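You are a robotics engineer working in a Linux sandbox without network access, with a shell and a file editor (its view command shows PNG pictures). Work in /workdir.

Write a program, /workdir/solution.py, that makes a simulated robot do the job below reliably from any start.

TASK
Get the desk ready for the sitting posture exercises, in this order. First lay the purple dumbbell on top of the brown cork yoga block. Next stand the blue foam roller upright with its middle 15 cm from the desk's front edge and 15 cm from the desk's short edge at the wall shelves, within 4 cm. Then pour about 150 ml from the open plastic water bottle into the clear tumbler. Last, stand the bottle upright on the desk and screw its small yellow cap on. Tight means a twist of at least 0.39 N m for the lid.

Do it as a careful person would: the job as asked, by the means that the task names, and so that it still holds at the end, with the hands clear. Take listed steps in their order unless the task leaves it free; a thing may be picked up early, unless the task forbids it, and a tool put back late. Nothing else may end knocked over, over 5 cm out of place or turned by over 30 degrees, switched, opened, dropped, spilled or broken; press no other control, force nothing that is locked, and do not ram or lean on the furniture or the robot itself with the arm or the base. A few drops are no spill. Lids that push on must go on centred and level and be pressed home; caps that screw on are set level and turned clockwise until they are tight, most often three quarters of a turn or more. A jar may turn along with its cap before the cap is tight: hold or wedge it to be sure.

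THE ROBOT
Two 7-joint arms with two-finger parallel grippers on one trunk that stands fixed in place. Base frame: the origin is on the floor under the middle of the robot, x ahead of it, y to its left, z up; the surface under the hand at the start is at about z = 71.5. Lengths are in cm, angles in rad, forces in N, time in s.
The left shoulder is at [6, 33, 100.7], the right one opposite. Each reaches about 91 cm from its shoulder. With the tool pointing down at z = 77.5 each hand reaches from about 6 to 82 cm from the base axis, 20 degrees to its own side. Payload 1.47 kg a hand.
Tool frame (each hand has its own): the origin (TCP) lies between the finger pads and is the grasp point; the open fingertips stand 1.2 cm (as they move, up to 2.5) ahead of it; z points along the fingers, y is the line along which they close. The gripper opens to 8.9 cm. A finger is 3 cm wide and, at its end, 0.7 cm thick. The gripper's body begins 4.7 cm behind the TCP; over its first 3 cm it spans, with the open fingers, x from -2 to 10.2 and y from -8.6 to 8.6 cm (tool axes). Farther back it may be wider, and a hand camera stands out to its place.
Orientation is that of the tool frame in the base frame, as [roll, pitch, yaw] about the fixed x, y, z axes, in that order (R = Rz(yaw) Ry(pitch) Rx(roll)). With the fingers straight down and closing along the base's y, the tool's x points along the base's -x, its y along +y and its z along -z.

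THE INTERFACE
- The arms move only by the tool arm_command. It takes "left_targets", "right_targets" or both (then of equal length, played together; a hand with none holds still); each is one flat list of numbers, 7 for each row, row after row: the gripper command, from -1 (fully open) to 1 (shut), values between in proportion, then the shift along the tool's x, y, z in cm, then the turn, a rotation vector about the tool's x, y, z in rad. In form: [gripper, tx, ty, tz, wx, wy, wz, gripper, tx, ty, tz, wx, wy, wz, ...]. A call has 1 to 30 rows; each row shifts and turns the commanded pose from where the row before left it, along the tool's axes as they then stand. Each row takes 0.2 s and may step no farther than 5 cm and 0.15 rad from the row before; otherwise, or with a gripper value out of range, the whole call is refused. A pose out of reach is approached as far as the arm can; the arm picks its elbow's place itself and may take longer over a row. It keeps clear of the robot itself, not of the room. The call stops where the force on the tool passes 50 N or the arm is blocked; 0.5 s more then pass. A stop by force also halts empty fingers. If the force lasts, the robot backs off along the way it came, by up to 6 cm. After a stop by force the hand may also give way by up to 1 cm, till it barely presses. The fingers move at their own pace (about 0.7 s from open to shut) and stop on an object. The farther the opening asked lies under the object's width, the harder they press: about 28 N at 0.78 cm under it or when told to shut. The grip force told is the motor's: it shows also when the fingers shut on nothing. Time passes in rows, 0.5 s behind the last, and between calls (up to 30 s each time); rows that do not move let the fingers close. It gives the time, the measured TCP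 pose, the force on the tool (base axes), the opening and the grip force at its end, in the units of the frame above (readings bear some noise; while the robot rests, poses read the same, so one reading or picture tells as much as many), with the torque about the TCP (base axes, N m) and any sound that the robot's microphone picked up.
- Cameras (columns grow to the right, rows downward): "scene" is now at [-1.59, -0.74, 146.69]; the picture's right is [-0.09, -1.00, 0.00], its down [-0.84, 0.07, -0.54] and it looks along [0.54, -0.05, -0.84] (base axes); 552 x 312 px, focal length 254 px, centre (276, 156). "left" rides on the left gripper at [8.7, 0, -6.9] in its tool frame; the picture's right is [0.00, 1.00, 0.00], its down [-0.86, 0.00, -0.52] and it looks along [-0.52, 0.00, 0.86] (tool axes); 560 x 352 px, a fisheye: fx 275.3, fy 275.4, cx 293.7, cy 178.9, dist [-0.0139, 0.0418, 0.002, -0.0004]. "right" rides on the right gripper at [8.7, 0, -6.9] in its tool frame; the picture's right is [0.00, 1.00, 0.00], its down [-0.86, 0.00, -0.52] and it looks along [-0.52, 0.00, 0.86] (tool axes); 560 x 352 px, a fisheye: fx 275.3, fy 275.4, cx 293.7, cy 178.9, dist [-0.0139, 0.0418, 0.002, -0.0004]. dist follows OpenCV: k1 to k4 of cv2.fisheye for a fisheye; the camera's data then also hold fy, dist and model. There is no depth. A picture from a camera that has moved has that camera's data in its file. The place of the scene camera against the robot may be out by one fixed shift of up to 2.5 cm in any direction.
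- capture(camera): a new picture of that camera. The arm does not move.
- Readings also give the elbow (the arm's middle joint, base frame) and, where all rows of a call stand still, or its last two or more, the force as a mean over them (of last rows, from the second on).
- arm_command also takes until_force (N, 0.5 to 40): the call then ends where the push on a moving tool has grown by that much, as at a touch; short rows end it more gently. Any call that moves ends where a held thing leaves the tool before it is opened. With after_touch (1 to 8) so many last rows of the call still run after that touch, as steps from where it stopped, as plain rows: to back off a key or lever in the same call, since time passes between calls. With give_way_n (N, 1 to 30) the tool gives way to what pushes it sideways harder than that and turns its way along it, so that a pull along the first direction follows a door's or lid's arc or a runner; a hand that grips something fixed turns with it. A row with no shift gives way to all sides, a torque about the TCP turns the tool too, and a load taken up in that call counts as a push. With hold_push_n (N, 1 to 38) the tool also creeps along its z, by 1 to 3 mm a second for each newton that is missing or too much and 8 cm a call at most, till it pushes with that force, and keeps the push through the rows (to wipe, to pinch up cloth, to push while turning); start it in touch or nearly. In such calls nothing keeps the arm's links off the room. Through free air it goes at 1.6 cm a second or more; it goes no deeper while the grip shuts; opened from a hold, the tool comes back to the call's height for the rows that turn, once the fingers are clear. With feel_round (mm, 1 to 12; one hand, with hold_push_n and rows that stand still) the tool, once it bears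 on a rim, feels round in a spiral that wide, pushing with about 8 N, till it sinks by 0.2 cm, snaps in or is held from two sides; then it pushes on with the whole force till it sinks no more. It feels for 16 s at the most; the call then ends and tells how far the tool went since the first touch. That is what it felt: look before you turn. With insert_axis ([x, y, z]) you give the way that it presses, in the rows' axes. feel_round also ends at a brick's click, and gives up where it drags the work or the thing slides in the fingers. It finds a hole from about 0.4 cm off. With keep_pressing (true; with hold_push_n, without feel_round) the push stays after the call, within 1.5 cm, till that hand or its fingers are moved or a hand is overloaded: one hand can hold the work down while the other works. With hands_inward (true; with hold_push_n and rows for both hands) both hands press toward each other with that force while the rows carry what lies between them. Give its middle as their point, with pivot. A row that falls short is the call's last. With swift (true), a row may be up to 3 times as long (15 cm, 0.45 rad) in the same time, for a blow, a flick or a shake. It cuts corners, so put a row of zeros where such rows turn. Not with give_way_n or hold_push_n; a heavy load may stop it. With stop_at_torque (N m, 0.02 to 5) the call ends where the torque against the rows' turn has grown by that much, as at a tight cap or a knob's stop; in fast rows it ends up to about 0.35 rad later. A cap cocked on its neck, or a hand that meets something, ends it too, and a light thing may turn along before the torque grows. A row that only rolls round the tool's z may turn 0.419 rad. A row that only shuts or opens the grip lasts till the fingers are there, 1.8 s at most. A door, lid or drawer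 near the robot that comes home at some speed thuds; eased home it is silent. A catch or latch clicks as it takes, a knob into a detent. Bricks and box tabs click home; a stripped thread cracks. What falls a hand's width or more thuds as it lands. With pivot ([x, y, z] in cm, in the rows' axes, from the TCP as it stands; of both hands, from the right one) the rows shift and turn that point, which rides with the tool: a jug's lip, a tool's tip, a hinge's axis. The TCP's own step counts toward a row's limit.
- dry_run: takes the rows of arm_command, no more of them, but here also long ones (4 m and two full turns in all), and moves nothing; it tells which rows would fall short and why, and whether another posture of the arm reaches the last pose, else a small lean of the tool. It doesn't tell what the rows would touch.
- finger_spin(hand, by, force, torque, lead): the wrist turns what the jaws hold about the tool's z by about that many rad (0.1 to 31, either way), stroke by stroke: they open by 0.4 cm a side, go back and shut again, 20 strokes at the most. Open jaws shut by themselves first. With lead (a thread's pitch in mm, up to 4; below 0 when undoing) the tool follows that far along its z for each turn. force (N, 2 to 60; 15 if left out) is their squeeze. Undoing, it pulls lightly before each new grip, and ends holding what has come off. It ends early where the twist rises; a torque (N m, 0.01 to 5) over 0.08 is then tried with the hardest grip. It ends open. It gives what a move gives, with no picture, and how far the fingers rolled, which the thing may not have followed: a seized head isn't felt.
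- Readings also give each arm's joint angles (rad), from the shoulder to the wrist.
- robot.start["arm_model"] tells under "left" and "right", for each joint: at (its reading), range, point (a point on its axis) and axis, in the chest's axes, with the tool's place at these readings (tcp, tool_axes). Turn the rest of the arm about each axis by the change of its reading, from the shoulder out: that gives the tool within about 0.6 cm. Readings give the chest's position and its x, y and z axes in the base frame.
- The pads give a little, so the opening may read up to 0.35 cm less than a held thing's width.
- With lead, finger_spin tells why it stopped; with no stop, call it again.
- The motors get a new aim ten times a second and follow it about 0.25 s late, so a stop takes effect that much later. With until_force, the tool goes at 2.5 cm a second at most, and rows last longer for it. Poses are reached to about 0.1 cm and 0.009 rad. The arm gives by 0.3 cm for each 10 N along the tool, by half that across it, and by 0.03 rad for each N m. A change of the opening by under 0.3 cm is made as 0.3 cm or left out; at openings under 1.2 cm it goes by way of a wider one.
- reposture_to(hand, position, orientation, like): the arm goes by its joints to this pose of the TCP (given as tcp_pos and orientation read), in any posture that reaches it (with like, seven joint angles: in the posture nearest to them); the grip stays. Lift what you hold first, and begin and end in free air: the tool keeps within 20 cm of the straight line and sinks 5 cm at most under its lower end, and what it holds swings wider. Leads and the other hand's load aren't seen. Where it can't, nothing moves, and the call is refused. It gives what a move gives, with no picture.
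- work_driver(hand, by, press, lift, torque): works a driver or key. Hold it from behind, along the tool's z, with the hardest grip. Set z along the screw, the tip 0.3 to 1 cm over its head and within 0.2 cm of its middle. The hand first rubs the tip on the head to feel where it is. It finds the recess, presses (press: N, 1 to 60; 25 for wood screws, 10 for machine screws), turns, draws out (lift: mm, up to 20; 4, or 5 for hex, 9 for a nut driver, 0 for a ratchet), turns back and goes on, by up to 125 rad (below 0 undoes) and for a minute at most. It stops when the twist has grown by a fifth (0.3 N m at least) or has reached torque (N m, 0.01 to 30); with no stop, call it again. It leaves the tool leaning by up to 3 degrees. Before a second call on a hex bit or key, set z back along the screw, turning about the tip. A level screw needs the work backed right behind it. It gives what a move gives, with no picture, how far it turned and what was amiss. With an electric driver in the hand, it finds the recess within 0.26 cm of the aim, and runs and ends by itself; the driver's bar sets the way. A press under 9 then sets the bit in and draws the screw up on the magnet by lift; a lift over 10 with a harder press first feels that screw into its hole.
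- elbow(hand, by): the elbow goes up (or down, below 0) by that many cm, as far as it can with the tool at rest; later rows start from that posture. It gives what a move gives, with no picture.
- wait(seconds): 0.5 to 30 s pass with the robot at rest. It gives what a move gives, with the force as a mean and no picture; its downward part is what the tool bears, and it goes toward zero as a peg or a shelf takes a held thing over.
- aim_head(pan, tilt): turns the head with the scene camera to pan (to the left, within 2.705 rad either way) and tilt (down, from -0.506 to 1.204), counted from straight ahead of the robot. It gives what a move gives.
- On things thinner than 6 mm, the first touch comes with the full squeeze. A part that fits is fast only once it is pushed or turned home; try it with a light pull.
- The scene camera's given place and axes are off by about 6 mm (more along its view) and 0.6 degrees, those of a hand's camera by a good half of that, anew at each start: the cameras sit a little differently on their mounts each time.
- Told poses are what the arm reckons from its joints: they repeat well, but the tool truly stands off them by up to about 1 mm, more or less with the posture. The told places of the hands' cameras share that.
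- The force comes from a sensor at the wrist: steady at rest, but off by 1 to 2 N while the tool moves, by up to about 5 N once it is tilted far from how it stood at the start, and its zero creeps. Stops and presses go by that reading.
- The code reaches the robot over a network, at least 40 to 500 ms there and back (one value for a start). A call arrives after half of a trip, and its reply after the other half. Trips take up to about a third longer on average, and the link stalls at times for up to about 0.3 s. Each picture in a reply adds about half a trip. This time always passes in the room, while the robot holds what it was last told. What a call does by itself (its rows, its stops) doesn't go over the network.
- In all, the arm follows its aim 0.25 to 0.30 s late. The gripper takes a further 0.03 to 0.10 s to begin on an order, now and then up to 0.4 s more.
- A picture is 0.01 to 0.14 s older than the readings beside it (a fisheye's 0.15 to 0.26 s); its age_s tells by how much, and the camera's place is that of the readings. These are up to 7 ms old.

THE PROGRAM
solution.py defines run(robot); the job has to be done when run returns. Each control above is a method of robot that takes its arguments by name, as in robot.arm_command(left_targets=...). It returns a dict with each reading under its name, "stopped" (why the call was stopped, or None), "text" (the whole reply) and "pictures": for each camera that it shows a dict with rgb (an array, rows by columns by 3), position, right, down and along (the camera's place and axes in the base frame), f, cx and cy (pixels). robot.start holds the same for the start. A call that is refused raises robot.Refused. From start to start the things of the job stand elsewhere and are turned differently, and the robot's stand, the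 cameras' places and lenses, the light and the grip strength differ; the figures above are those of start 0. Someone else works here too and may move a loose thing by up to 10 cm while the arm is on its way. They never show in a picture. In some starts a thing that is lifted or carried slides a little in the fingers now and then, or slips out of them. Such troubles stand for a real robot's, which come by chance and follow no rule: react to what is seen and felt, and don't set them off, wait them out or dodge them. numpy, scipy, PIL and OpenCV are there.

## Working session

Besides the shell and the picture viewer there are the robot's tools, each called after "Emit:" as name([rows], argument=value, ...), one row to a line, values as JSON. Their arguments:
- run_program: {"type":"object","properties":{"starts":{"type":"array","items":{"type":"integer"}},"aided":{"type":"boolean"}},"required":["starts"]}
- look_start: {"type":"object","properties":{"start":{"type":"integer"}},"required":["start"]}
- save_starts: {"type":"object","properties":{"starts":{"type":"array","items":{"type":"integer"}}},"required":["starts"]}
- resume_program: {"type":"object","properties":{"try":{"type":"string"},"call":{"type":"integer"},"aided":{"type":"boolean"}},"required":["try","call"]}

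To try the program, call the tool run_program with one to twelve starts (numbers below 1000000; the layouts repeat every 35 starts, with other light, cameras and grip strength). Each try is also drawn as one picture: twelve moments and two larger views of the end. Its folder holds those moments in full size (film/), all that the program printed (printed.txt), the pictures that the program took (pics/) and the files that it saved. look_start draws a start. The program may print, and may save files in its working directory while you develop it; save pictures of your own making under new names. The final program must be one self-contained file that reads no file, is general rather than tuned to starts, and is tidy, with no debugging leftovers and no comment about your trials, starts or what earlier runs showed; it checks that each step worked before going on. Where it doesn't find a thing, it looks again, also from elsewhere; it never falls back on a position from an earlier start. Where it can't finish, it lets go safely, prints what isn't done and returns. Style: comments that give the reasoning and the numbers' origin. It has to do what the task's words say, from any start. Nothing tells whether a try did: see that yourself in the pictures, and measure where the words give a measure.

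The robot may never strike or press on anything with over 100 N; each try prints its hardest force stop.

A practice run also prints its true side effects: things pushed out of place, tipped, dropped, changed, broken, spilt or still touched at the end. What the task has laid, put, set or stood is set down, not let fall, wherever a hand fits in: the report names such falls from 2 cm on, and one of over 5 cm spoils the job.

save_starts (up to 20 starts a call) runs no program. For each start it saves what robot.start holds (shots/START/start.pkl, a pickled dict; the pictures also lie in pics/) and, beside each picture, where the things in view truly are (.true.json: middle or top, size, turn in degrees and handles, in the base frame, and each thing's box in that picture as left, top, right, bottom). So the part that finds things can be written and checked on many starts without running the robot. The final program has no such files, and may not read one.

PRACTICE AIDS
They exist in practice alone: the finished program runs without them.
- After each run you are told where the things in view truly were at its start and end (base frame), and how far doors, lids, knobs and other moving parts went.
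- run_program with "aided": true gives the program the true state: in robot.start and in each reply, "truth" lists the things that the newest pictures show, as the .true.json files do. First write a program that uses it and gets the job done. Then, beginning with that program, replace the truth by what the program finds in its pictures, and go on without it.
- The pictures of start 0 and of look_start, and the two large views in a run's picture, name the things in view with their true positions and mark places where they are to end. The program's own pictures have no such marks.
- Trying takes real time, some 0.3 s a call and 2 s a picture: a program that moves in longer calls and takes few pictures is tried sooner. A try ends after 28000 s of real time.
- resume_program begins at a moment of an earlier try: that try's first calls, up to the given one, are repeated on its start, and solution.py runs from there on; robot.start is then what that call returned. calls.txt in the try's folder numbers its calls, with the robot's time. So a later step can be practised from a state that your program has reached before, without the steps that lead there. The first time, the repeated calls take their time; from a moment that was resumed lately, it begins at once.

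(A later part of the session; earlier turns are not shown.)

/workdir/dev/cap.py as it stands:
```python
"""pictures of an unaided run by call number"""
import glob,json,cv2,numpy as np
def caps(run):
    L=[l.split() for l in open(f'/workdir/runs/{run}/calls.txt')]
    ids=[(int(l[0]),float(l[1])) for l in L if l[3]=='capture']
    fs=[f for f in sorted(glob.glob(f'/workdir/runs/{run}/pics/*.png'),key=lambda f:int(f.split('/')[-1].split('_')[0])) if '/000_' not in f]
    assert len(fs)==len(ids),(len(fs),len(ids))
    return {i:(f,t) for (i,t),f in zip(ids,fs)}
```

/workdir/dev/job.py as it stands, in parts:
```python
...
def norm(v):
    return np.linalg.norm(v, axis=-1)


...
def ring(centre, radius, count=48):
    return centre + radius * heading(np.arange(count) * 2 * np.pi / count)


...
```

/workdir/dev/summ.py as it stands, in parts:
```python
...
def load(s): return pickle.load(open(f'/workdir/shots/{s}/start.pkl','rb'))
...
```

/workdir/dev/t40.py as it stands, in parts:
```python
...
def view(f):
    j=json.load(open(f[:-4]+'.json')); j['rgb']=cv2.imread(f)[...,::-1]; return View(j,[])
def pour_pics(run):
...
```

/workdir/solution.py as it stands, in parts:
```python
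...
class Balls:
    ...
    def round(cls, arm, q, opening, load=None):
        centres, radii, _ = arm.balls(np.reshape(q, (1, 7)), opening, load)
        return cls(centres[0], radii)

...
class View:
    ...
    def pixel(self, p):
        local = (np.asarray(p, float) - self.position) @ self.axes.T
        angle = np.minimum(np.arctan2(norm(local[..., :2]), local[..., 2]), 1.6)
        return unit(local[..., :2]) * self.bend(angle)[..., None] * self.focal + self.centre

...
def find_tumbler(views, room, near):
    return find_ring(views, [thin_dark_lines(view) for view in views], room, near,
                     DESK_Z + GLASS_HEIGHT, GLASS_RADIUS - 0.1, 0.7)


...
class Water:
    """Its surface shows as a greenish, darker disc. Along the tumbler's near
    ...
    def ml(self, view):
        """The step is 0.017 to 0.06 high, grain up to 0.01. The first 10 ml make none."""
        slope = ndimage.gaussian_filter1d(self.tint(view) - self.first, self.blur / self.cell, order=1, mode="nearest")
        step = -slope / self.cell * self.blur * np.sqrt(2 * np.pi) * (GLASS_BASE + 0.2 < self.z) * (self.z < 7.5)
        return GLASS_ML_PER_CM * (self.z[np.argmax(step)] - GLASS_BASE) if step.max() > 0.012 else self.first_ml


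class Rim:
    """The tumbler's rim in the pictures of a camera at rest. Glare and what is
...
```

Emit:
run_program(starts=[2052,2053,2054,2055,2056,2057,2058,2059,2060,2061,2062,2065])

```text
start 2052: the program ran to its end; ended at 561 s after 299 calls; force stops 0; side effects: none; picture: runs/049_start2052/film.png
truly, at the start (base frame, cm): dumbbell middle [34.6, 1.9, 74.1], turned 5.0 degrees; yoga block middle [67.9, 32.9, 75.2], turned -30.0 degrees; foam roller middle [39.0, 22.4, 86.5], turned -120.0 degrees; desk top [66.5, -30.0, 71.5], turned -90.0 degrees; water bottle middle [43.7, -11.2, 82.1], turned -171.0 degrees; tumbler middle [36.9, -27.7, 76.1], turned 162.0 degrees; start key middle [55.7, -19.5, 75.1], slid to -0.0 (shut 0.0, open 0.2); hourglass middle [68.5, -25.5, 77.7], turned -90.0 degrees; timer dial middle [57.5, -11.6, 75.9], turned to 0.0 degrees (shut 0.0, open 270.0); stretch timer middle [57.0, -15.0, 73.3], turned -90.0 degrees
truly, at the end (base frame, cm): dumbbell middle [68.8, 32.3, 81.6], turned -32.0 degrees; yoga block middle [67.9, 32.9, 75.2], turned -30.0 degrees; foam roller middle [39.3, 30.4, 86.5], turned -123.0 degrees; desk top [66.5, -30.0, 71.5], turned -90.0 degrees; water bottle middle [43.1, -16.0, 82.1], turned -159.0 degrees; tumbler middle [36.9, -27.7, 76.1], turned 162.0 degrees; lid middle [43.1, -16.0, 92.5], turned -112.0 degrees; timer dial middle [57.5, -11.6, 75.9], turned to 0.0 degrees (shut 0.0, open 270.0); start key middle [55.7, -19.5, 75.1], slid to -0.0 (shut 0.0, open 0.2); massage ball middle [61.0, 4.0, 75.2], turned -90.0 degrees; stretch timer middle [57.0, -15.0, 73.3], turned -90.0 degrees; massage ball middle [61.0, 12.0, 75.2], turned -90.0 degrees;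 ball tray middle [61.0, 8.0, 73.0], turned -90.0 degrees; hourglass middle [68.5, -25.5, 77.7], turned -90.0 degrees
truly, parts that move: start key slides from 0 (shut) to 2 (open) mm: -0 at the start, -0 to -0 on the way, -0 at the end; timer dial turns from 0 (shut) to 270 (open) degrees: 0 at the start, 0 to 0 on the way, 0 at the end; left pedal turns from 0 (shut) to 360 (open) degrees: -0 at the start, -0 to -0 on the way, -0 at the end
lay_dumbbell: stopped in row 6 (left hand): the held thing left the tool; the commanded pose is now the measured one; trying again
The job is done, with about 155 ml in the tumbler.

start 2053: the program ran to its end; ended at 356 s after 221 calls; force stops 0; side effects: none; picture: runs/049_start2053/film.png
truly, at the start (base frame, cm): dumbbell middle [32.0, -2.0, 74.1], turned 0.0 degrees; yoga block middle [60.3, 30.1, 75.2], turned 129.0 degrees; foam roller middle [29.6, 14.1, 86.5], turned -65.0 degrees; desk top [61.5, -35.0, 71.5], turned -90.0 degrees; water bottle middle [41.2, -21.2, 82.1], turned 31.0 degrees; tumbler middle [25.8, -23.3, 76.1], turned -25.0 degrees; start key middle [50.7, -24.5, 75.1], slid to -0.0 (shut 0.0, open 0.2); hourglass middle [63.5, -30.5, 77.7], turned -90.0 degrees; timer dial middle [52.5, -16.5, 75.9], turned to 0.0 degrees (shut 0.0, open 270.0); stretch timer middle [52.0, -20.0, 73.3], turned -90.0 degrees; massage ball middle [56.0, 7.0, 75.2], turned -90.0 degrees; massage ball middle [56.0, -1.0, 75.2], turned -90.0 degrees; ball tray middle [56.0, 3.0, 73.0], turned -90.0 degrees; lid middle [24.0, -10.0, 72.1], turned -90.0 degrees
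truly, at the end (base frame, cm): dumbbell middle [60.7, 29.7, 81.6], turned 128.0 degrees; yoga block middle [60.3, 30.1, 75.2], turned 129.0 degrees; foam roller middle [34.4, 25.6, 86.5], turned -67.0 degrees; desk top [61.5, -35.0, 71.5], turned -90.0 degrees; water bottle middle [41.7, -13.7, 82.1], turned 46.0 degrees; tumbler middle [25.8, -23.3, 76.1], turned -25.0 degrees; lid middle [41.7, -13.7, 92.5], turned -5.0 degrees; timer dial middle [52.5, -16.5, 75.9], turned to 0.0 degrees (shut 0.0, open 270.0); massage ball middle [56.0, -1.0, 75.2], turned -90.0 degrees; stretch timer middle [52.0, -20.0, 73.3], turned -90.0 degrees; start key middle [50.7, -24.5, 75.1], slid to -0.0 (shut 0.0, open 0.2); massage ball middle [56.0, 7.0, 75.2], turned -90.0 degrees; ball tray middle [56.0, 3.0, 73.0], turned -90.0 degrees; hourglass middle [63.5, -30.5, 77.7], turned -90.0 degrees; resistance tube grip middle [64.8, 9.6, 72.8], turned -90.0 degrees; resistance tube middle [73.8, -4.3, 72.1]
truly, parts that move: start key slides from 0 (shut) to 2 (open) mm: -0 at the start, -0 to -0 on the way, -0 at the end; timer dial turns from 0 (shut) to 270 (open) degrees: 0 at the start, 0 to 0 on the way, 0 at the end
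The job is done, with about 142 ml in the tumbler.

start 2054: the program ran to its end; ended at 343 s after 232 calls; force stops 0; side effects: none; picture: runs/049_start2054/film.png
truly, at the start (base frame, cm): dumbbell middle [42.0, 3.0, 74.1], turned 0.0 degrees; yoga block middle [83.4, 36.1, 75.2], turned -52.0 degrees; foam roller middle [47.9, 18.8, 86.5], turned -101.0 degrees; desk top [71.5, -30.0, 71.5], turned -90.0 degrees; water bottle middle [33.2, -13.8, 82.1], turned 38.0 degrees; tumbler middle [33.5, -27.1, 76.1], turned -138.0 degrees; lid middle [34.0, -5.0, 72.1], turned -90.0 degrees; start key middle [60.7, -19.5, 75.1], slid to -0.0 (shut 0.0, open 0.2); timer dial middle [62.4, -11.6, 75.9], turned to 0.0 degrees (shut 0.0, open 270.0); stretch timer middle [62.0, -15.0, 73.3], turned -90.0 degrees
truly, at the end (base frame, cm): dumbbell middle [84.4, 36.3, 81.6], turned -55.0 degrees; yoga block middle [83.4, 36.1, 75.2], turned -52.0 degrees; foam roller middle [44.3, 30.1, 86.5], turned -103.0 degrees; desk top [71.5, -30.0, 71.5], turned -90.0 degrees; water bottle middle [49.2, -15.7, 82.1], turned 95.0 degrees; tumbler middle [33.5, -27.1, 76.1], turned -138.0 degrees; lid middle [49.2, -15.7, 92.5], turned 4.0 degrees; massage ball middle [66.0, 4.0, 75.2], turned -90.0 degrees; timer dial middle [62.4, -11.6, 75.9], turned to 0.0 degrees (shut 0.0, open 270.0); massage ball middle [66.0, 12.0, 75.2], turned -90.0 degrees; ball tray middle [66.0, 8.0, 73.0], turned -90.0 degrees; stretch timer middle [62.0, -15.0, 73.3], turned -90.0 degrees; start key middle [60.7, -19.5, 75.1], slid to -0.0 (shut 0.0, open 0.2); resistance tube grip middle [74.8, 14.6, 72.8], turned -90.0 degrees; hourglass middle [73.5, -25.5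, 77.7], turned -90.0 degrees; resistance tube middle [83.8, 0.7, 72.1]
truly, parts that move: start key slides from 0 (shut) to 2 (open) mm: -0 at the start, -0 to -0 on the way, -0 at the end; timer dial turns from 0 (shut) to 270 (open) degrees: 0 at the start, 0 to 0 on the way, 0 at the end
The job is done, with about 150 ml in the tumbler.

start 2055: the program ran to its end; ended at 424 s after 257 calls; force stops 0; side effects: none; picture: runs/049_start2055/film.png
truly, at the start (base frame, cm): dumbbell middle [37.0, 3.0, 74.1], turned 0.0 degrees; yoga block middle [73.4, 36.1, 75.2], turned -41.0 degrees; foam roller middle [34.9, 17.7, 86.5], turned -44.0 degrees; desk top [66.5, -30.0, 71.5], turned -90.0 degrees; water bottle middle [42.3, -9.9, 82.1], turned 65.0 degrees; tumbler middle [34.6, -33.4, 76.1], turned 175.0 degrees; start key middle [55.7, -19.5, 75.1], slid to -0.0 (shut 0.0, open 0.2); hourglass middle [68.5, -25.5, 77.7], turned -90.0 degrees; massage ball middle [61.0, 12.0, 75.2], turned -90.0 degrees; timer dial middle [57.5, -11.6, 75.9], turned to 0.0 degrees (shut 0.0, open 270.0); stretch timer middle [57.0, -15.0, 73.3], turned -90.0 degrees; massage ball middle [61.0, 4.0, 75.2], turned -90.0 degrees
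truly, at the end (base frame, cm): dumbbell middle [74.0, 35.6, 81.6], turned -33.0 degrees; yoga block middle [73.4, 36.1, 75.2], turned -41.0 degrees; foam roller middle [39.6, 29.7, 86.5], turned -33.0 degrees; desk top [66.5, -30.0, 71.5], turned -90.0 degrees; water bottle middle [38.9, -20.2, 82.1], turned 117.0 degrees; tumbler middle [34.6, -33.4, 76.1], turned 175.0 degrees; lid middle [38.9, -20.2, 92.5], turned -7.0 degrees; timer dial middle [57.5, -11.6, 75.9], turned to 0.0 degrees (shut 0.0, open 270.0); stretch timer middle [57.0, -15.0, 73.3], turned -90.0 degrees; hourglass middle [68.5, -25.5, 77.7], turned -90.0 degrees; massage ball middle [61.0, 4.0, 75.2], turned -90.0 degrees; ball tray middle [61.0, 8.0, 73.0], turned -90.0 degrees; massage ball middle [61.0, 12.0, 75.2], turned -90.0 degrees; face cloth middle [66.1, -47.1, 71.8], its own corners [[50.6, -31.3, 71.8], [50.3, -61.5, 71.8], [80.7, -62.3, 71.8], [80.9, -32.1, 71.8]], 100% lying open
truly, parts that move: start key slides from 0 (shut) to 2 (open) mm: -0 at the start, -0 to -0 on the way, -0 at the end; timer dial turns from 0 (shut) to 270 (open) degrees: 0 at the start, 0 to 0 on the way, 0 at the end; spray bottle trigger turns from 0 (shut) to 20 (open) degrees: -0 at the start, -0 to -0 on the way, -0 at the end; left pedal turns from 0 (shut) to 360 (open) degrees: -0 at the start, -0 to -0 on the way, -0 at the end
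pour: no route for the left arm; trying again
The job is done, with about 155 ml in the tumbler.

start 2056: the program ran to its end; ended at 387 s after 215 calls; force stops 0; side effects: none; picture: runs/049_start2056/film.png
truly, at the start (base frame, cm): dumbbell middle [45.0, 2.5, 74.1], turned 1.0 degrees; yoga block middle [60.2, 34.6, 75.2], turned 89.0 degrees; foam roller middle [34.5, 15.7, 86.5], turned 180.0 degrees; desk top [71.5, -30.0, 71.5], turned -90.0 degrees; water bottle middle [36.7, -17.9, 82.1], turned -12.0 degrees; tumbler middle [42.8, -33.1, 76.1], turned -171.0 degrees; lid middle [34.0, -5.0, 72.1], turned -90.0 degrees; start key middle [60.7, -19.5, 75.1], slid to -0.0 (shut 0.0, open 0.2); massage ball middle [66.0, 12.0, 75.2], turned -90.0 degrees; timer dial middle [62.5, -11.5, 75.9], turned to 0.0 degrees (shut 0.0, open 270.0); massage ball middle [66.0, 4.0, 75.2], turned -90.0 degrees; hourglass middle [73.5, -25.5, 77.7], turned -90.0 degrees; stretch timer middle [62.0, -15.0, 73.3], turned -90.0 degrees
truly, at the end (base frame, cm): dumbbell middle [60.4, 34.5, 81.6], turned 88.0 degrees; yoga block middle [60.2, 34.6, 75.2], turned 89.0 degrees; foam roller middle [44.1, 30.2, 86.5], turned -177.0 degrees; desk top [71.5, -30.0, 71.5], turned -90.0 degrees; water bottle middle [47.1, -15.2, 82.1], turned 21.0 degrees; tumbler middle [42.8, -33.1, 76.1], turned -171.0 degrees; lid middle [47.1, -15.2, 92.5], turned -2.0 degrees; timer dial middle [62.5, -11.5, 75.9], turned to 0.0 degrees (shut 0.0, open 270.0); massage ball middle [66.0, 4.0, 75.2], turned -90.0 degrees; start key middle [60.7, -19.5, 75.1], slid to -0.0 (shut 0.0, open 0.2); stretch timer middle [62.0, -15.0, 73.3], turned -90.0 degrees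; massage ball middle [66.0, 12.0, 75.2], turned -90.0 degrees; hourglass middle [73.5, -25.5, 77.7], turned -90.0 degrees; ball tray middle [66.0, 8.0, 73.0], turned -90.0 degrees; resistance tube middle [83.8, 0.7, 72.1]; resistance tube grip middle [74.8, 14.6, 72.8], turned -90.0 degrees
truly, parts that move: start key slides from 0 (shut) to 2 (open) mm: -0 at the start, -0 to -0 on the way, -0 at the end; timer dial turns from 0 (shut) to 270 (open) degrees: 0 at the start, 0 to 0 on the way, 0 at the end
The job is done, with about 148 ml in the tumbler.

start 2057: the program ran to its end; ended at 488 s after 317 calls; force stops 0; side effects: none; picture: runs/049_start2057/film.png
truly, at the start (base frame, cm): dumbbell middle [37.0, 3.0, 74.1], turned 0.0 degrees; yoga block middle [74.6, 36.0, 75.2], turned 38.0 degrees; foam roller middle [39.1, 16.6, 86.5], turned -115.0 degrees; desk top [66.5, -30.0, 71.5], turned -90.0 degrees; water bottle middle [38.1, -11.1, 82.1], turned -95.0 degrees; tumbler middle [28.4, -34.1, 76.1], turned 150.0 degrees; start key middle [55.7, -19.5, 75.1], slid to -0.0 (shut 0.0, open 0.2); timer dial middle [57.4, -11.6, 75.9], turned to 0.0 degrees (shut 0.0, open 270.0); stretch timer middle [57.0, -15.0, 73.3], turned -90.0 degrees; lid middle [29.0, -5.0, 72.1], turned -90.0 degrees; hourglass middle [68.5, -25.5, 77.7], turned -90.0 degrees; massage ball middle [61.0, 12.0, 75.2], turned -90.0 degrees; massage ball middle [61.0, 4.0, 75.2], turned -90.0 degrees; ball tray middle [61.0, 8.0, 73.0], turned -90.0 degrees
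truly, at the end (base frame, cm): dumbbell middle [73.8, 35.9, 81.6], turned 31.0 degrees; yoga block middle [74.6, 36.0, 75.2], turned 38.0 degrees; foam roller middle [38.7, 30.1, 86.5], turned -101.0 degrees; desk top [66.5, -30.0, 71.5], turned -90.0 degrees; water bottle middle [39.7, -20.0, 82.1], turned -92.0 degrees; tumbler middle [28.4, -34.1, 76.1], turned 150.0 degrees; lid middle [39.7, -20.0, 92.5], turned 3.0 degrees; timer dial middle [57.4, -11.6, 75.9], turned to 0.0 degrees (shut 0.0, open 270.0); start key middle [55.7, -19.5, 75.1], slid to -0.0 (shut 0.0, open 0.2); stretch timer middle [57.0, -15.0, 73.3], turned -90.0 degrees; massage ball middle [61.0, 4.0, 75.2], turned -90.0 degrees; hourglass middle [68.5, -25.5, 77.7], turned -90.0 degrees; massage ball middle [61.0, 12.0, 75.2], turned -90.0 degrees; ball tray middle [61.0, 8.0, 73.0], turned -90.0 degrees; resistance tube middle [78.8, 0.7, 72.1]; resistance tube grip middle [69.8, 14.6, 72.8], turned -90.0 degrees
truly, parts that move: start key slides from 0 (shut) to 2 (open) mm: -0 at the start, -0 to -0 on the way, -0 at the end; timer dial turns from 0 (shut) to 270 (open) degrees: 0 at the start, 0 to 0 on the way, 0 at the end
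lay_dumbbell: no clear way on for the left arm; trying again
lay_dumbbell: no way for the arms past each other; trying again
The job is done, with about 142 ml in the tumbler.

start 2058: the program ran to its end; ended at 336 s after 226 calls; force stops 0; side effects: none; picture: runs/049_start2058/film.png
truly, at the start (base frame, cm): dumbbell middle [33.2, 14.0, 74.1], turned -146.0 degrees; yoga block middle [73.5, 42.0, 75.2], turned -9.0 degrees; foam roller middle [32.5, 41.2, 86.5], turned 30.0 degrees; desk top [66.5, -25.0, 71.5], turned -90.0 degrees; water bottle middle [40.3, -3.9, 82.1], turned 64.0 degrees; tumbler middle [39.6, -26.0, 76.1], turned 55.0 degrees; massage ball middle [61.0, 17.0, 75.2], turned -90.0 degrees; massage ball middle [61.0, 9.0, 75.2], turned -90.0 degrees; start key middle [55.7, -14.5, 75.1], slid to -0.0 (shut 0.0, open 0.2); ball tray middle [61.0, 13.0, 73.0], turned -90.0 degrees; hourglass middle [68.5, -20.5, 77.7], turned -90.0 degrees; resistance tube grip middle [69.8, 19.6, 72.8], turned -90.0 degrees; stretch timer middle [57.0, -10.0, 73.3], turned -90.0 degrees; face cloth middle [66.1, -42.1, 71.8], its own corners [[50.6, -26.3, 71.8], [50.3, -56.5, 71.8], [80.7, -57.3, 71.8], [80.9, -27.1, 71.8]], 100% lying open; timer dial middle [57.5, -6.5, 75.9], turned to 0.0 degrees (shut 0.0, open 270.0)
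truly, at the end (base frame, cm): dumbbell middle [74.2, 42.1, 81.6], turned -10.0 degrees; yoga block middle [73.5, 42.0, 75.2], turned -9.0 degrees; foam roller middle [39.2, 35.8, 86.5], turned 24.0 degrees; desk top [66.5, -25.0, 71.5], turned -90.0 degrees; water bottle middle [42.4, -10.1, 82.1], turned 105.0 degrees; tumbler middle [39.6, -26.0, 76.1], turned 55.0 degrees; lid middle [42.4, -10.1, 92.5], turned -6.0 degrees; timer dial middle [57.5, -6.5, 75.9], turned to 0.0 degrees (shut 0.0, open 270.0); start key middle [55.7, -14.5, 75.1], slid to -0.0 (shut 0.0, open 0.2); stretch timer middle [57.0, -10.0, 73.3], turned -90.0 degrees; massage ball middle [61.0, 9.0, 75.2], turned -90.0 degrees; hourglass middle [68.5, -20.5, 77.7], turned -90.0 degrees; ball tray middle [61.0, 13.0, 73.0], turned -90.0 degrees; massage ball middle [61.0, 17.0, 75.2], turned -90.0 degrees
truly, parts that move: start key slides from 0 (shut) to 2 (open) mm: -0 at the start, -0 to -0 on the way, -0 at the end; timer dial turns from 0 (shut) to 270 (open) degrees: 0 at the start, 0 to 0 on the way, 0 at the end; left pedal turns from 0 (shut) to 360 (open) degrees: -0 at the start, -0 to -0 on the way, -0 at the end
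The job is done, with about 144 ml in the tumbler.

start 2059: the program ran to its end; ended at 457 s after 232 calls; force stops 0; side effects: none; picture: runs/049_start2059/film.png
truly, at the start (base frame, cm): dumbbell middle [52.2, -21.6, 74.1], turned 90.0 degrees; yoga block middle [75.6, 30.5, 75.2], turned -123.0 degrees; foam roller middle [36.7, 14.6, 86.5], turned 146.0 degrees; desk top [71.5, -35.0, 71.5], turned -90.0 degrees; water bottle middle [45.6, -4.7, 82.1], turned 55.0 degrees; tumbler middle [34.6, -44.8, 76.1], turned 61.0 degrees; lid middle [34.0, -10.0, 72.1], turned -90.0 degrees
truly, at the end (base frame, cm): dumbbell middle [75.7, 30.1, 81.6], turned 55.0 degrees; yoga block middle [75.6, 30.5, 75.2], turned -123.0 degrees; foam roller middle [43.4, 25.4, 86.5], turned 152.0 degrees; desk top [71.5, -35.0, 71.5], turned -90.0 degrees; water bottle middle [50.5, -14.3, 82.1], turned 53.0 degrees; tumbler middle [34.6, -44.8, 76.1], turned 61.0 degrees; lid middle [50.5, -14.3, 92.5], turned 8.0 degrees; timer dial middle [62.4, -16.6, 75.9], turned to 0.0 degrees (shut 0.0, open 270.0); massage ball middle [66.0, -1.0, 75.2], turned -90.0 degrees; stretch timer middle [62.0, -20.0, 73.3], turned -90.0 degrees; start key middle [60.7, -24.5, 75.1], slid to -0.0 (shut 0.0, open 0.2); massage ball middle [66.0, 7.0, 75.2], turned -90.0 degrees; ball tray middle [66.0, 3.0, 73.0], turned -90.0 degrees; hourglass middle [73.5, -30.5, 77.7], turned -90.0 degrees; resistance tube grip middle [74.8, 9.6, 72.8], turned -90.0 degrees; resistance tube middle [83.8, -4.3, 72.1]
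truly, parts that move: start key slides from 0 (shut) to 2 (open) mm: -0 at the start, -0 to -0 on the way, -0 at the end; timer dial turns from 0 (shut) to 270 (open) degrees: 0 at the start, 0 to 0 on the way, 0 at the end; left pedal turns from 0 (shut) to 360 (open) degrees: -0 at the start, -0 to -0 on the way, -0 at the end
The job is done, with about 156 ml in the tumbler.

start 2060: the program ran to its end; ended at 464 s after 256 calls; force stops 0; side effects: none; picture: runs/049_start2060/film.png
truly, at the start (base frame, cm): dumbbell middle [41.4, -3.9, 74.1], turned -160.0 degrees; yoga block middle [62.0, 26.0, 75.2], turned -90.0 degrees; foam roller middle [45.7, 14.9, 86.5], turned -102.0 degrees; desk top [66.5, -35.0, 71.5], turned -90.0 degrees; water bottle middle [43.9, -21.8, 82.1], turned 21.0 degrees; tumbler middle [28.5, -22.6, 76.1], turned 153.0 degrees; start key middle [55.7, -24.5, 75.1], slid to -0.0 (shut 0.0, open 0.2); timer dial middle [57.4, -16.6, 75.9], turned to 0.0 degrees (shut 0.0, open 270.0); stretch timer middle [57.0, -20.0, 73.3], turned -90.0 degrees; lid middle [29.0, -10.0, 72.1], turned -90.0 degrees; hourglass middle [68.5, -30.5, 77.7], turned -90.0 degrees
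truly, at the end (base frame, cm): dumbbell middle [62.1, 25.6, 81.6], turned -91.0 degrees; yoga block middle [62.0, 26.0, 75.2], turned -90.0 degrees; foam roller middle [39.6, 25.2, 86.5], turned -104.0 degrees; desk top [66.5, -35.0, 71.5], turned -90.0 degrees; water bottle middle [43.7, -20.6, 82.1], turned 20.0 degrees; tumbler middle [28.5, -22.6, 76.1], turned 153.0 degrees; lid middle [43.7, -20.6, 92.5], turned -24.0 degrees; timer dial middle [57.4, -16.6, 75.9], turned to 0.0 degrees (shut 0.0, open 270.0); massage ball middle [61.0, -1.0, 75.2], turned -90.0 degrees; start key middle [55.7, -24.5, 75.1], slid to -0.0 (shut 0.0, open 0.2); stretch timer middle [57.0, -20.0, 73.3], turned -90.0 degrees; massage ball middle [61.0, 7.0, 75.2], turned -90.0 degrees; ball tray middle [61.0, 3.0, 73.0], turned -90.0 degrees; hourglass middle [68.5, -30.5, 77.7], turned -90.0 degrees; resistance tube grip middle [69.8, 9.6, 72.8], turned -90.0 degrees; resistance tube middle [78.8, -4.3, 72.1]
truly, parts that move: start key slides from 0 (shut) to 2 (open) mm: -0 at the start, -0 to -0 on the way, -0 at the end; timer dial turns from 0 (shut) to 270 (open) degrees: 0 at the start, 0 to 0 on the way, 0 at the end
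pour: the bottle has slid down in the fingers; trying again
The job is done, with about 150 ml in the tumbler.

start 2061: the program ran to its end; ended at 508 s after 296 calls; force stops 0; side effects: none; picture: runs/049_start2061/film.png
truly, at the start (base frame, cm): dumbbell middle [42.0, 3.0, 74.1], turned 0.0 degrees; yoga block middle [65.5, 35.4, 75.2], turned 40.0 degrees; foam roller middle [43.2, 17.0, 86.5], turned 94.0 degrees; desk top [71.5, -30.0, 71.5], turned -90.0 degrees; water bottle middle [48.9, -6.2, 82.1], turned -88.0 degrees; tumbler middle [44.6, -42.6, 76.1], turned -144.0 degrees; start key middle [60.7, -19.5, 75.1], slid to -0.0 (shut 0.0, open 0.2); timer dial middle [62.4, -11.6, 75.9], turned to 0.0 degrees (shut 0.0, open 270.0); lid middle [34.0, -5.0, 72.1], turned -90.0 degrees; stretch timer middle [62.0, -15.0, 73.3], turned -90.0 degrees
truly, at the end (base frame, cm): dumbbell middle [64.7, 35.2, 81.6], turned 49.0 degrees; yoga block middle [65.5, 35.4, 75.2], turned 40.0 degrees; foam roller middle [43.6, 30.6, 86.5], turned 92.0 degrees; desk top [71.5, -30.0, 71.5], turned -90.0 degrees; water bottle middle [45.7, -17.2, 82.1], turned -78.0 degrees; tumbler middle [44.6, -42.6, 76.1], turned -144.0 degrees; lid middle [45.7, -17.2, 92.5], turned -8.0 degrees; timer dial middle [62.4, -11.6, 75.9], turned to 0.0 degrees (shut 0.0, open 270.0); massage ball middle [66.0, 4.0, 75.2], turned -90.0 degrees; start key middle [60.7, -19.5, 75.1], slid to -0.0 (shut 0.0, open 0.2); stretch timer middle [62.0, -15.0, 73.3], turned -90.0 degrees; massage ball middle [66.0, 12.0, 75.2], turned -90.0 degrees; ball tray middle [66.0, 8.0, 73.0], turned -90.0 degrees; hourglass middle [73.5, -25.5, 77.7], turned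 -90.0 degrees; resistance tube grip middle [74.8, 14.6, 72.8], turned -90.0 degrees
truly, parts that move: start key slides from 0 (shut) to 2 (open) mm: -0 at the start, -0 to -0 on the way, -0 at the end; timer dial turns from 0 (shut) to 270 (open) degrees: 0 at the start, 0 to 0 on the way, 0 at the end; left pedal turns from 0 (shut) to 360 (open) degrees: -0 at the start, -0 to -0 on the way, -0 at the end
lay_dumbbell: stopped in row 6 (left hand): the held thing left the tool; the commanded pose is now the measured one; trying again
The job is done, with about 150 ml in the tumbler.

start 2062: the program ran to its end; ended at 317 s after 231 calls; force stops 0; side effects: none; picture: runs/049_start2062/film.png
truly, at the start (base frame, cm): dumbbell middle [41.4, -15.1, 74.1], turned -179.0 degrees; yoga block middle [62.0, 29.9, 75.2], turned -43.0 degrees; foam roller middle [36.6, 15.2, 86.5], turned 87.0 degrees; desk top [66.5, -35.0, 71.5], turned -90.0 degrees; water bottle middle [28.9, -34.1, 82.1], turned 171.0 degrees; tumbler middle [43.8, -28.4, 76.1], turned 5.0 degrees; massage ball middle [61.0, -1.0, 75.2], turned -90.0 degrees; massage ball middle [61.0, 7.0, 75.2], turned -90.0 degrees; timer dial middle [57.4, -16.6, 75.9], turned to 0.0 degrees (shut 0.0, open 270.0); ball tray middle [61.0, 3.0, 73.0], turned -90.0 degrees; lid middle [29.0, -10.0, 72.1], turned -90.0 degrees; stretch timer middle [57.0, -20.0, 73.3], turned -90.0 degrees
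truly, at the end (base frame, cm): yoga block middle [62.0, 29.9, 75.2], turned -43.0 degrees; foam roller middle [39.3, 26.0, 86.5], turned 85.0 degrees; desk top [66.5, -35.0, 71.5], turned -90.0 degrees; water bottle middle [45.1, -10.9, 82.1], turned -135.0 degrees; tumbler middle [43.8, -28.4, 76.1], turned 5.0 degrees; lid middle [45.1, -10.9, 92.5], turned -12.0 degrees; timer dial middle [57.4, -16.6, 75.9], turned to 0.0 degrees (shut 0.0, open 270.0); massage ball middle [61.0, -1.0, 75.2], turned -90.0 degrees; stretch timer middle [57.0, -20.0, 73.3], turned -90.0 degrees; start key middle [55.7, -24.5, 75.1], slid to -0.0 (shut 0.0, open 0.2); massage ball middle [61.0, 7.0, 75.2], turned -90.0 degrees; ball tray middle [61.0, 3.0, 73.0], turned -90.0 degrees; hourglass middle [68.5, -30.5, 77.7], turned -90.0 degrees; resistance tube grip middle [69.8, 9.6, 72.8], turned -90.0 degrees; resistance tube middle [78.8, -4.3, 72.1]
truly, parts that move: timer dial turns from 0 (shut) to 270 (open) degrees: 0 at the start, 0 to 0 on the way, 0 at the end; start key slides from 0 (shut) to 2 (open) mm: -0 at the start, -0 to -0 on the way, -0 at the end; left pedal turns from 0 (shut) to 360 (open) degrees: -0 at the start, -0 to -0 on the way, -0 at the end
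The job is done, with about 152 ml in the tumbler.

start 2065: the program ran to its end; ended at 528 s after 348 calls; force stops 0; side effects: none; picture: runs/049_start2065/film.png
truly, at the start (base frame, cm): dumbbell middle [37.0, 3.0, 74.1], turned 0.0 degrees; yoga block middle [58.4, 35.2, 75.2], turned -59.0 degrees; foam roller middle [37.0, 15.0, 86.5], turned -90.0 degrees; desk top [66.5, -30.0, 71.5], turned -90.0 degrees; water bottle middle [32.2, -21.8, 82.1], turned -127.0 degrees; tumbler middle [39.4, -41.1, 76.1], turned -98.0 degrees; lid middle [29.0, -5.0, 72.1], turned -90.0 degrees; start key middle [55.7, -19.5, 75.1], slid to -0.0 (shut 0.0, open 0.2); timer dial middle [57.5, -11.5, 75.9], turned to 0.0 degrees (shut 0.0, open 270.0); stretch timer middle [57.0, -15.0, 73.3], turned -90.0 degrees
truly, at the end (base frame, cm): dumbbell middle [58.5, 35.1, 81.6], turned 120.0 degrees; yoga block middle [58.4, 35.2, 75.2], turned -59.0 degrees; foam roller middle [39.0, 30.4, 86.5], turned -98.0 degrees; desk top [66.5, -30.0, 71.5], turned -90.0 degrees; water bottle middle [39.9, -19.8, 82.1], turned -62.0 degrees; tumbler middle [39.4, -41.1, 76.1], turned -98.0 degrees; lid middle [39.9, -19.8, 92.5], turned 10.0 degrees; timer dial middle [57.5, -11.5, 75.9], turned to 0.0 degrees (shut 0.0, open 270.0); start key middle [55.7, -19.5, 75.1], slid to -0.0 (shut 0.0, open 0.2); stretch timer middle [57.0, -15.0, 73.3], turned -90.0 degrees; massage ball middle [61.0, 4.0, 75.2], turned -90.0 degrees; massage ball middle [61.0, 12.0, 75.2], turned -90.0 degrees; hourglass middle [68.5, -25.5, 77.7], turned -90.0 degrees; ball tray middle [61.0, 8.0, 73.0], turned -90.0 degrees; resistance tube grip middle [69.8, 14.6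, 72.8], turned -90.0 degrees; resistance tube middle [78.8, 0.7, 72.1]
truly, parts that move: start key slides from 0 (shut) to 2 (open) mm: -0 at the start, -0 to -0 on the way, -0 at the end; timer dial turns from 0 (shut) to 270 (open) degrees: 0 at the start, 0 to 0 on the way, 0 at the end; left pedal turns from 0 (shut) to 360 (open) degrees: -0 at the start, -0 to -0 on the way, -0 at the end
lay_dumbbell: stopped in row 5 (left hand): the held thing left the tool; the commanded pose is now the measured one; trying again
The job is done, with about 145 ml in the tumbler.
```

```bash
cd /workdir && python3 - <<'E'
import sys,json,cv2,numpy as np,glob
from scipy.ndimage import map_coordinates,gaussian_filter
sys.path.insert(0,'/workdir/dev')
from cap import caps
T={2052:(36.9,-27.7),2053:(25.8,-23.3),2054:(33.5,-27.1),2055:(34.6,-33.4),2056:(42.8,-33.1),2057:(28.4,-34.1),2058:(39.6,-26.0),2059:(34.6,-44.8),2060:(28.5,-22.6),2061:(44.6,-42.6),2062:(43.8,-28.4),2065:(39.4,-41.1)}
R={2052:((66.5,-30),(39.3,30.4)),2053:((61.5,-35),(34.4,25.6)),2054:((71.5,-30),(44.3,30.1)),2055:((66.5,-30),(39.6,29.7)),2056:((71.5,-30),(44.1,30.2)),2057:((66.5,-30),(38.7,30.1)),2058:((66.5,-25),(39.2,35.8)),2059:((71.5,-35),(43.4,25.4)),2060:((66.5,-35),(39.6,25.2)),2061:((71.5,-30),(43.6,30.6)),2062:((66.5,-35),(39.3,26.0)),2065:((66.5,-30),(39.0,30.4))}
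def cam(f):
    j=json.load(open(f[:-4]+'.json')); A=np.array([j['right'],j['down'],j['along']]); K=np.array([[j['f'],0,j['cx']],[0,j['fy'],j['cy']],[0,0,1.]])
    return lambda P: cv2.fisheye.projectPoints(((np.array(P)-j['position'])@A.T).reshape(-1,1,3),np.zeros(3),np.zeros(3),K,np.array(j['dist']))[0].reshape(-1,2)
for s,(x,y) in T.items():
    c=caps(f'049_start{s}'); ks=sorted(c)
    trip=[k for k in ks if k-1 in c and k-2 in c and len({c[j][0].split('_')[-1] for j in (k,k-1,k-2)})==1]
    f=c[trip[-1]][0]; im=cv2.imread(f); pr=cam(f)
    g=np.log(im.astype(float).mean(2)+3); ridge=gaussian_filter(g,0.8)-gaussian_filter(g,3)
    a=np.linspace(0,2*np.pi,72,endpoint=False); ring=lambda r,z: pr(np.c_[x+r*np.cos(a),y+r*np.sin(a),z+0*a]); rim=ring(3.85,80.7)
    sh=np.array(min(((np.clip(map_coordinates(ridge,(rim+[du,dv]).T[::-1],order=1),-.25,.1).mean(),du,dv) for du in np.arange(-12,12.1,.5) for dv in np.arange(-12,12.1,.5)))[1:])
    tint=gaussian_filter(np.log((im[...,1]+3.)/(im[...,2]+3.)),0.8); sm=lambda P: map_coordinates(tint,(P+sh).T[::-1],order=1).mean()
    zs=np.arange(74,79,.05); z=zs[np.argmax([sm(ring(3.3,z))-sm(ring(3.85,z)) for z in zs])]
    print(s,'overlay ml (weight-calibrated) %.0f'%(40.5*(z-72.7)-13.4),'roller err %.1f'%np.linalg.norm(np.add(R[s][0],[-27.5,60])-R[s][1]))
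c=caps('049_start2062'); ks=sorted(c)
ims=[cv2.resize(cv2.imread(f),(500,300)) for f in sorted(glob.glob('runs/049_start2062/film/*'))[-4:]+[c[k][0] for k in ks[-2:]]]
cv2.imwrite('tmp/e2062.png',np.vstack([np.hstack(ims[:3]),np.hstack(ims[3:])]))
t=[]
for s in T:
    im=cv2.resize(cv2.imread(sorted(glob.glob(f'runs/049_start{s}/film/*'))[-1]),(460,260)); cv2.putText(im,str(s),(5,20),0,0.7,(0,0,255),2); t.append(im)
cv2.imwrite('tmp/ends49.png',np.vstack([np.hstack(t[i:i+3]) for i in range(0,12,3)]))
E
```

```text
2052 overlay ml (weight-calibrated) 157 roller err 0.5
2053 overlay ml (weight-calibrated) 114 roller err 0.7
2054 overlay ml (weight-calibrated) 153 roller err 0.3
2055 overlay ml (weight-calibrated) 155 roller err 0.7
2056 overlay ml (weight-calibrated) 149 roller err 0.2
2057 overlay ml (weight-calibrated) 138 roller err 0.3
2058 overlay ml (weight-calibrated) 145 roller err 0.8
2059 overlay ml (weight-calibrated) 155 roller err 0.7
2060 overlay ml (weight-calibrated) 151 roller err 0.6
2061 overlay ml (weight-calibrated) 153 roller err 0.7
2062 overlay ml (weight-calibrated) 155 roller err 1.0
2065 overlay ml (weight-calibrated) 157 roller err 0.4
```

View /workdir/tmp/e2062.png

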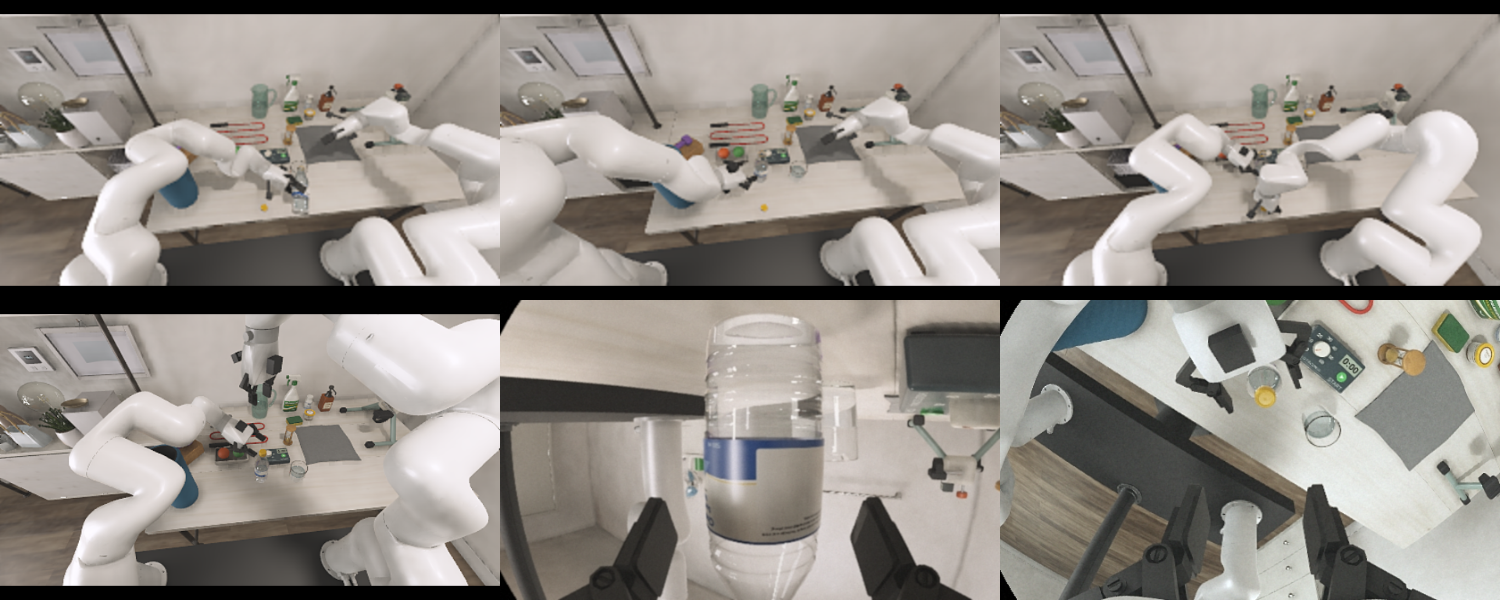

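View /workdir/tmp/ends49.png

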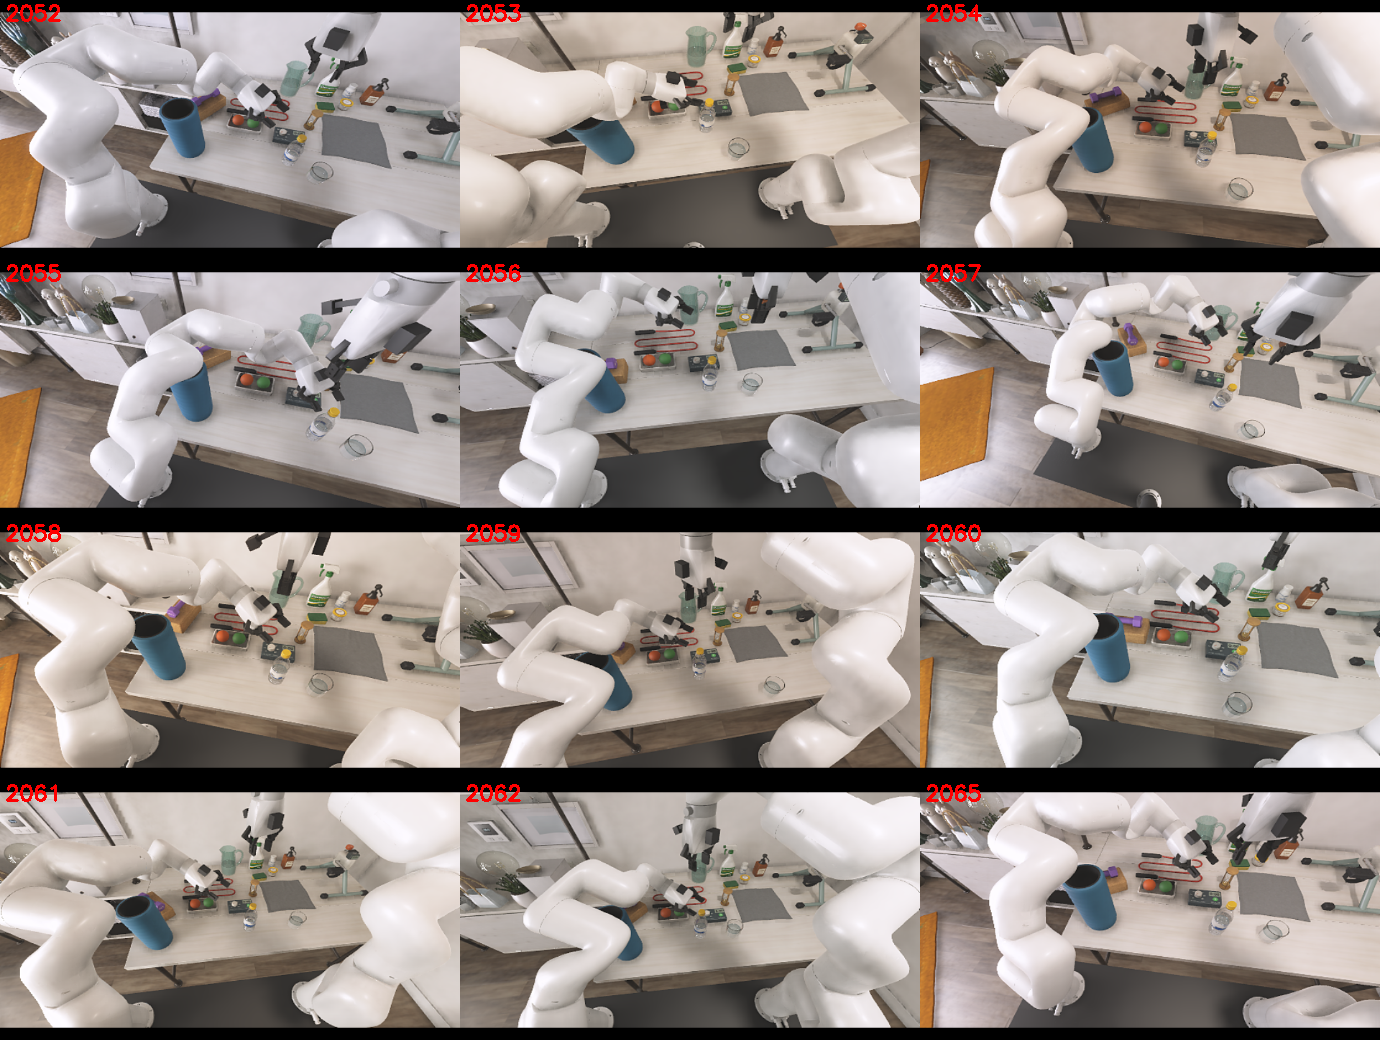

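```bash
cd /workdir && cmp solution.py tmp/solution_v4.py && cp dev/weigh_glass.py solution.py && python3 - <<'E'
import sys; sys.path.insert(0,'/workdir/dev')
from t40 import *
c,same,first=pour_pics('049_start2053'); v0=view(c[same[0]][0]); at=find_tumbler([v0],room,np.array([25.8,-23.3,0.])); rim=Rim(v0,at)
w=Water(view(c[first][0]),rim,0); print(at,rim.centre,[round(w.ml(view(c[i][0]))) for i in same if i>first])
t=[]
for i in (same[0],first,same[-1]):
    v=view(c[i][0]); im=cv2.imread(c[i][0]); cen=v.pixel(rim.centre-(0,0,4)); h=62; Z=3.6
    M=np.array([[Z,0,-Z*(cen[0]-h)],[0,Z,-Z*(cen[1]-h)]]); x=cv2.warpAffine(im,M,(int(2*h*Z),)*2,flags=cv2.INTER_CUBIC)
    x=np.clip((x.astype(float)-x.mean())*2+150,0,255).astype(np.uint8)
    for P,col in ((ring(rim.centre,3.85,18),(0,255,0)),(ring(rim.centre-(0,0,8-150/39.7),3.45,18),(0,0,255))):
        for p in v.pixel(P): cv2.circle(x,tuple(int(u) for u in M@[*p,1]),2,col,-1)
    t.append(x)
cv2.imwrite('tmp/l2053.png',np.hstack(t))
E
```

```text
[ 25.875 -23.125   0.   ] [ 24.97519134 -23.10586837  81.21572591] [0, 0, 0, 0, 0, 29, 42, 48, 75, 87, 93, 125, 141, 142, 141, 142]
```

View /workdir/tmp/l2053.png

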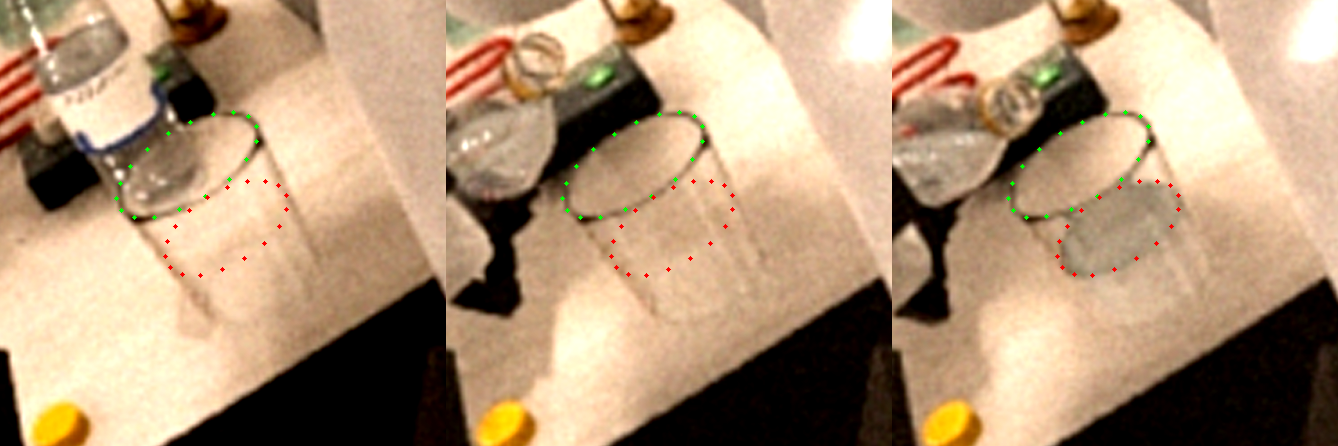

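Emit:
resume_program(try="049_start2053", call=221, aided=true)

```text
start 2053: the program ran to its end; ended at 617 s after 219 calls; force stops 0; side effects: none; picture: runs/050_start2053/film.png
truly, at the start (base frame, cm): dumbbell middle [32.0, -2.0, 74.1], turned 0.0 degrees; yoga block middle [60.3, 30.1, 75.2], turned 129.0 degrees; foam roller middle [29.6, 14.1, 86.5], turned -65.0 degrees; desk top [61.5, -35.0, 71.5], turned -90.0 degrees; water bottle middle [41.2, -21.2, 82.1], turned 31.0 degrees; tumbler middle [25.8, -23.3, 76.1], turned -25.0 degrees; start key middle [50.7, -24.5, 75.1], slid to -0.0 (shut 0.0, open 0.2); hourglass middle [63.5, -30.5, 77.7], turned -90.0 degrees; timer dial middle [52.5, -16.5, 75.9], turned to 0.0 degrees (shut 0.0, open 270.0); stretch timer middle [52.0, -20.0, 73.3], turned -90.0 degrees; massage ball middle [56.0, 7.0, 75.2], turned -90.0 degrees; massage ball middle [56.0, -1.0, 75.2], turned -90.0 degrees; ball tray middle [56.0, 3.0, 73.0], turned -90.0 degrees; lid middle [24.0, -10.0, 72.1], turned -90.0 degrees
truly, at the end (base frame, cm): dumbbell middle [60.7, 29.7, 81.6], turned 128.0 degrees; yoga block middle [60.3, 30.1, 75.2], turned 129.0 degrees; foam roller middle [34.4, 25.6, 86.5], turned -67.0 degrees; desk top [61.5, -35.0, 71.5], turned -90.0 degrees; water bottle middle [41.7, -13.7, 82.1], turned 46.0 degrees; tumbler middle [25.8, -23.3, 76.1], turned -24.0 degrees; lid middle [41.7, -13.7, 92.5], turned -5.0 degrees; start key middle [50.7, -24.5, 75.1], slid to -0.0 (shut 0.0, open 0.2); timer dial middle [52.5, -16.5, 75.9], turned to 0.0 degrees (shut 0.0, open 270.0); stretch timer middle [52.0, -20.0, 73.3], turned -90.0 degrees; massage ball middle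 [56.0, -1.0, 75.2], turned -90.0 degrees; massage ball middle [56.0, 7.0, 75.2], turned -90.0 degrees; ball tray middle [56.0, 3.0, 73.0], turned -90.0 degrees; hourglass middle [63.5, -30.5, 77.7], turned -90.0 degrees; resistance tube grip middle [64.8, 9.6, 72.8], turned -90.0 degrees; resistance tube middle [73.8, -4.3, 72.1]
truly, parts that move: start key slides from 0 (shut) to 2 (open) mm: -0 at the start, -0 to -0 on the way, -0 at the end; timer dial turns from 0 (shut) to 270 (open) degrees: 0 at the start, 0 to 0 on the way, 0 at the end
{'dumbbell': array([60.7 , 29.7 ,  2.23]), 'block': array([60.3 , 30.1 ,  2.25]), 'roller': array([34.4, 25.6,  0. ]), 'bottle': array([ 41.7, -13.7,   0. ]), 'tumbler': array([ 25.8, -23.3,   0. ])}
A [[-0.29 -0.09 -0.24 -0.2   0.2  -0.06  0.08  0.15]
 [ 0.14  0.22  0.14  0.2   0.08  0.23  0.13  0.19]] B [[-4.02 -4.07 -3.8  -4.01 -4.   -4.01 -3.87]
 [ 0.12  0.1   0.23  0.23  0.2   0.23  0.06]] weight [3.83 3.91 3.58 4.01 4.07 4.02 3.99] mean 3.916 +- 0.063
```

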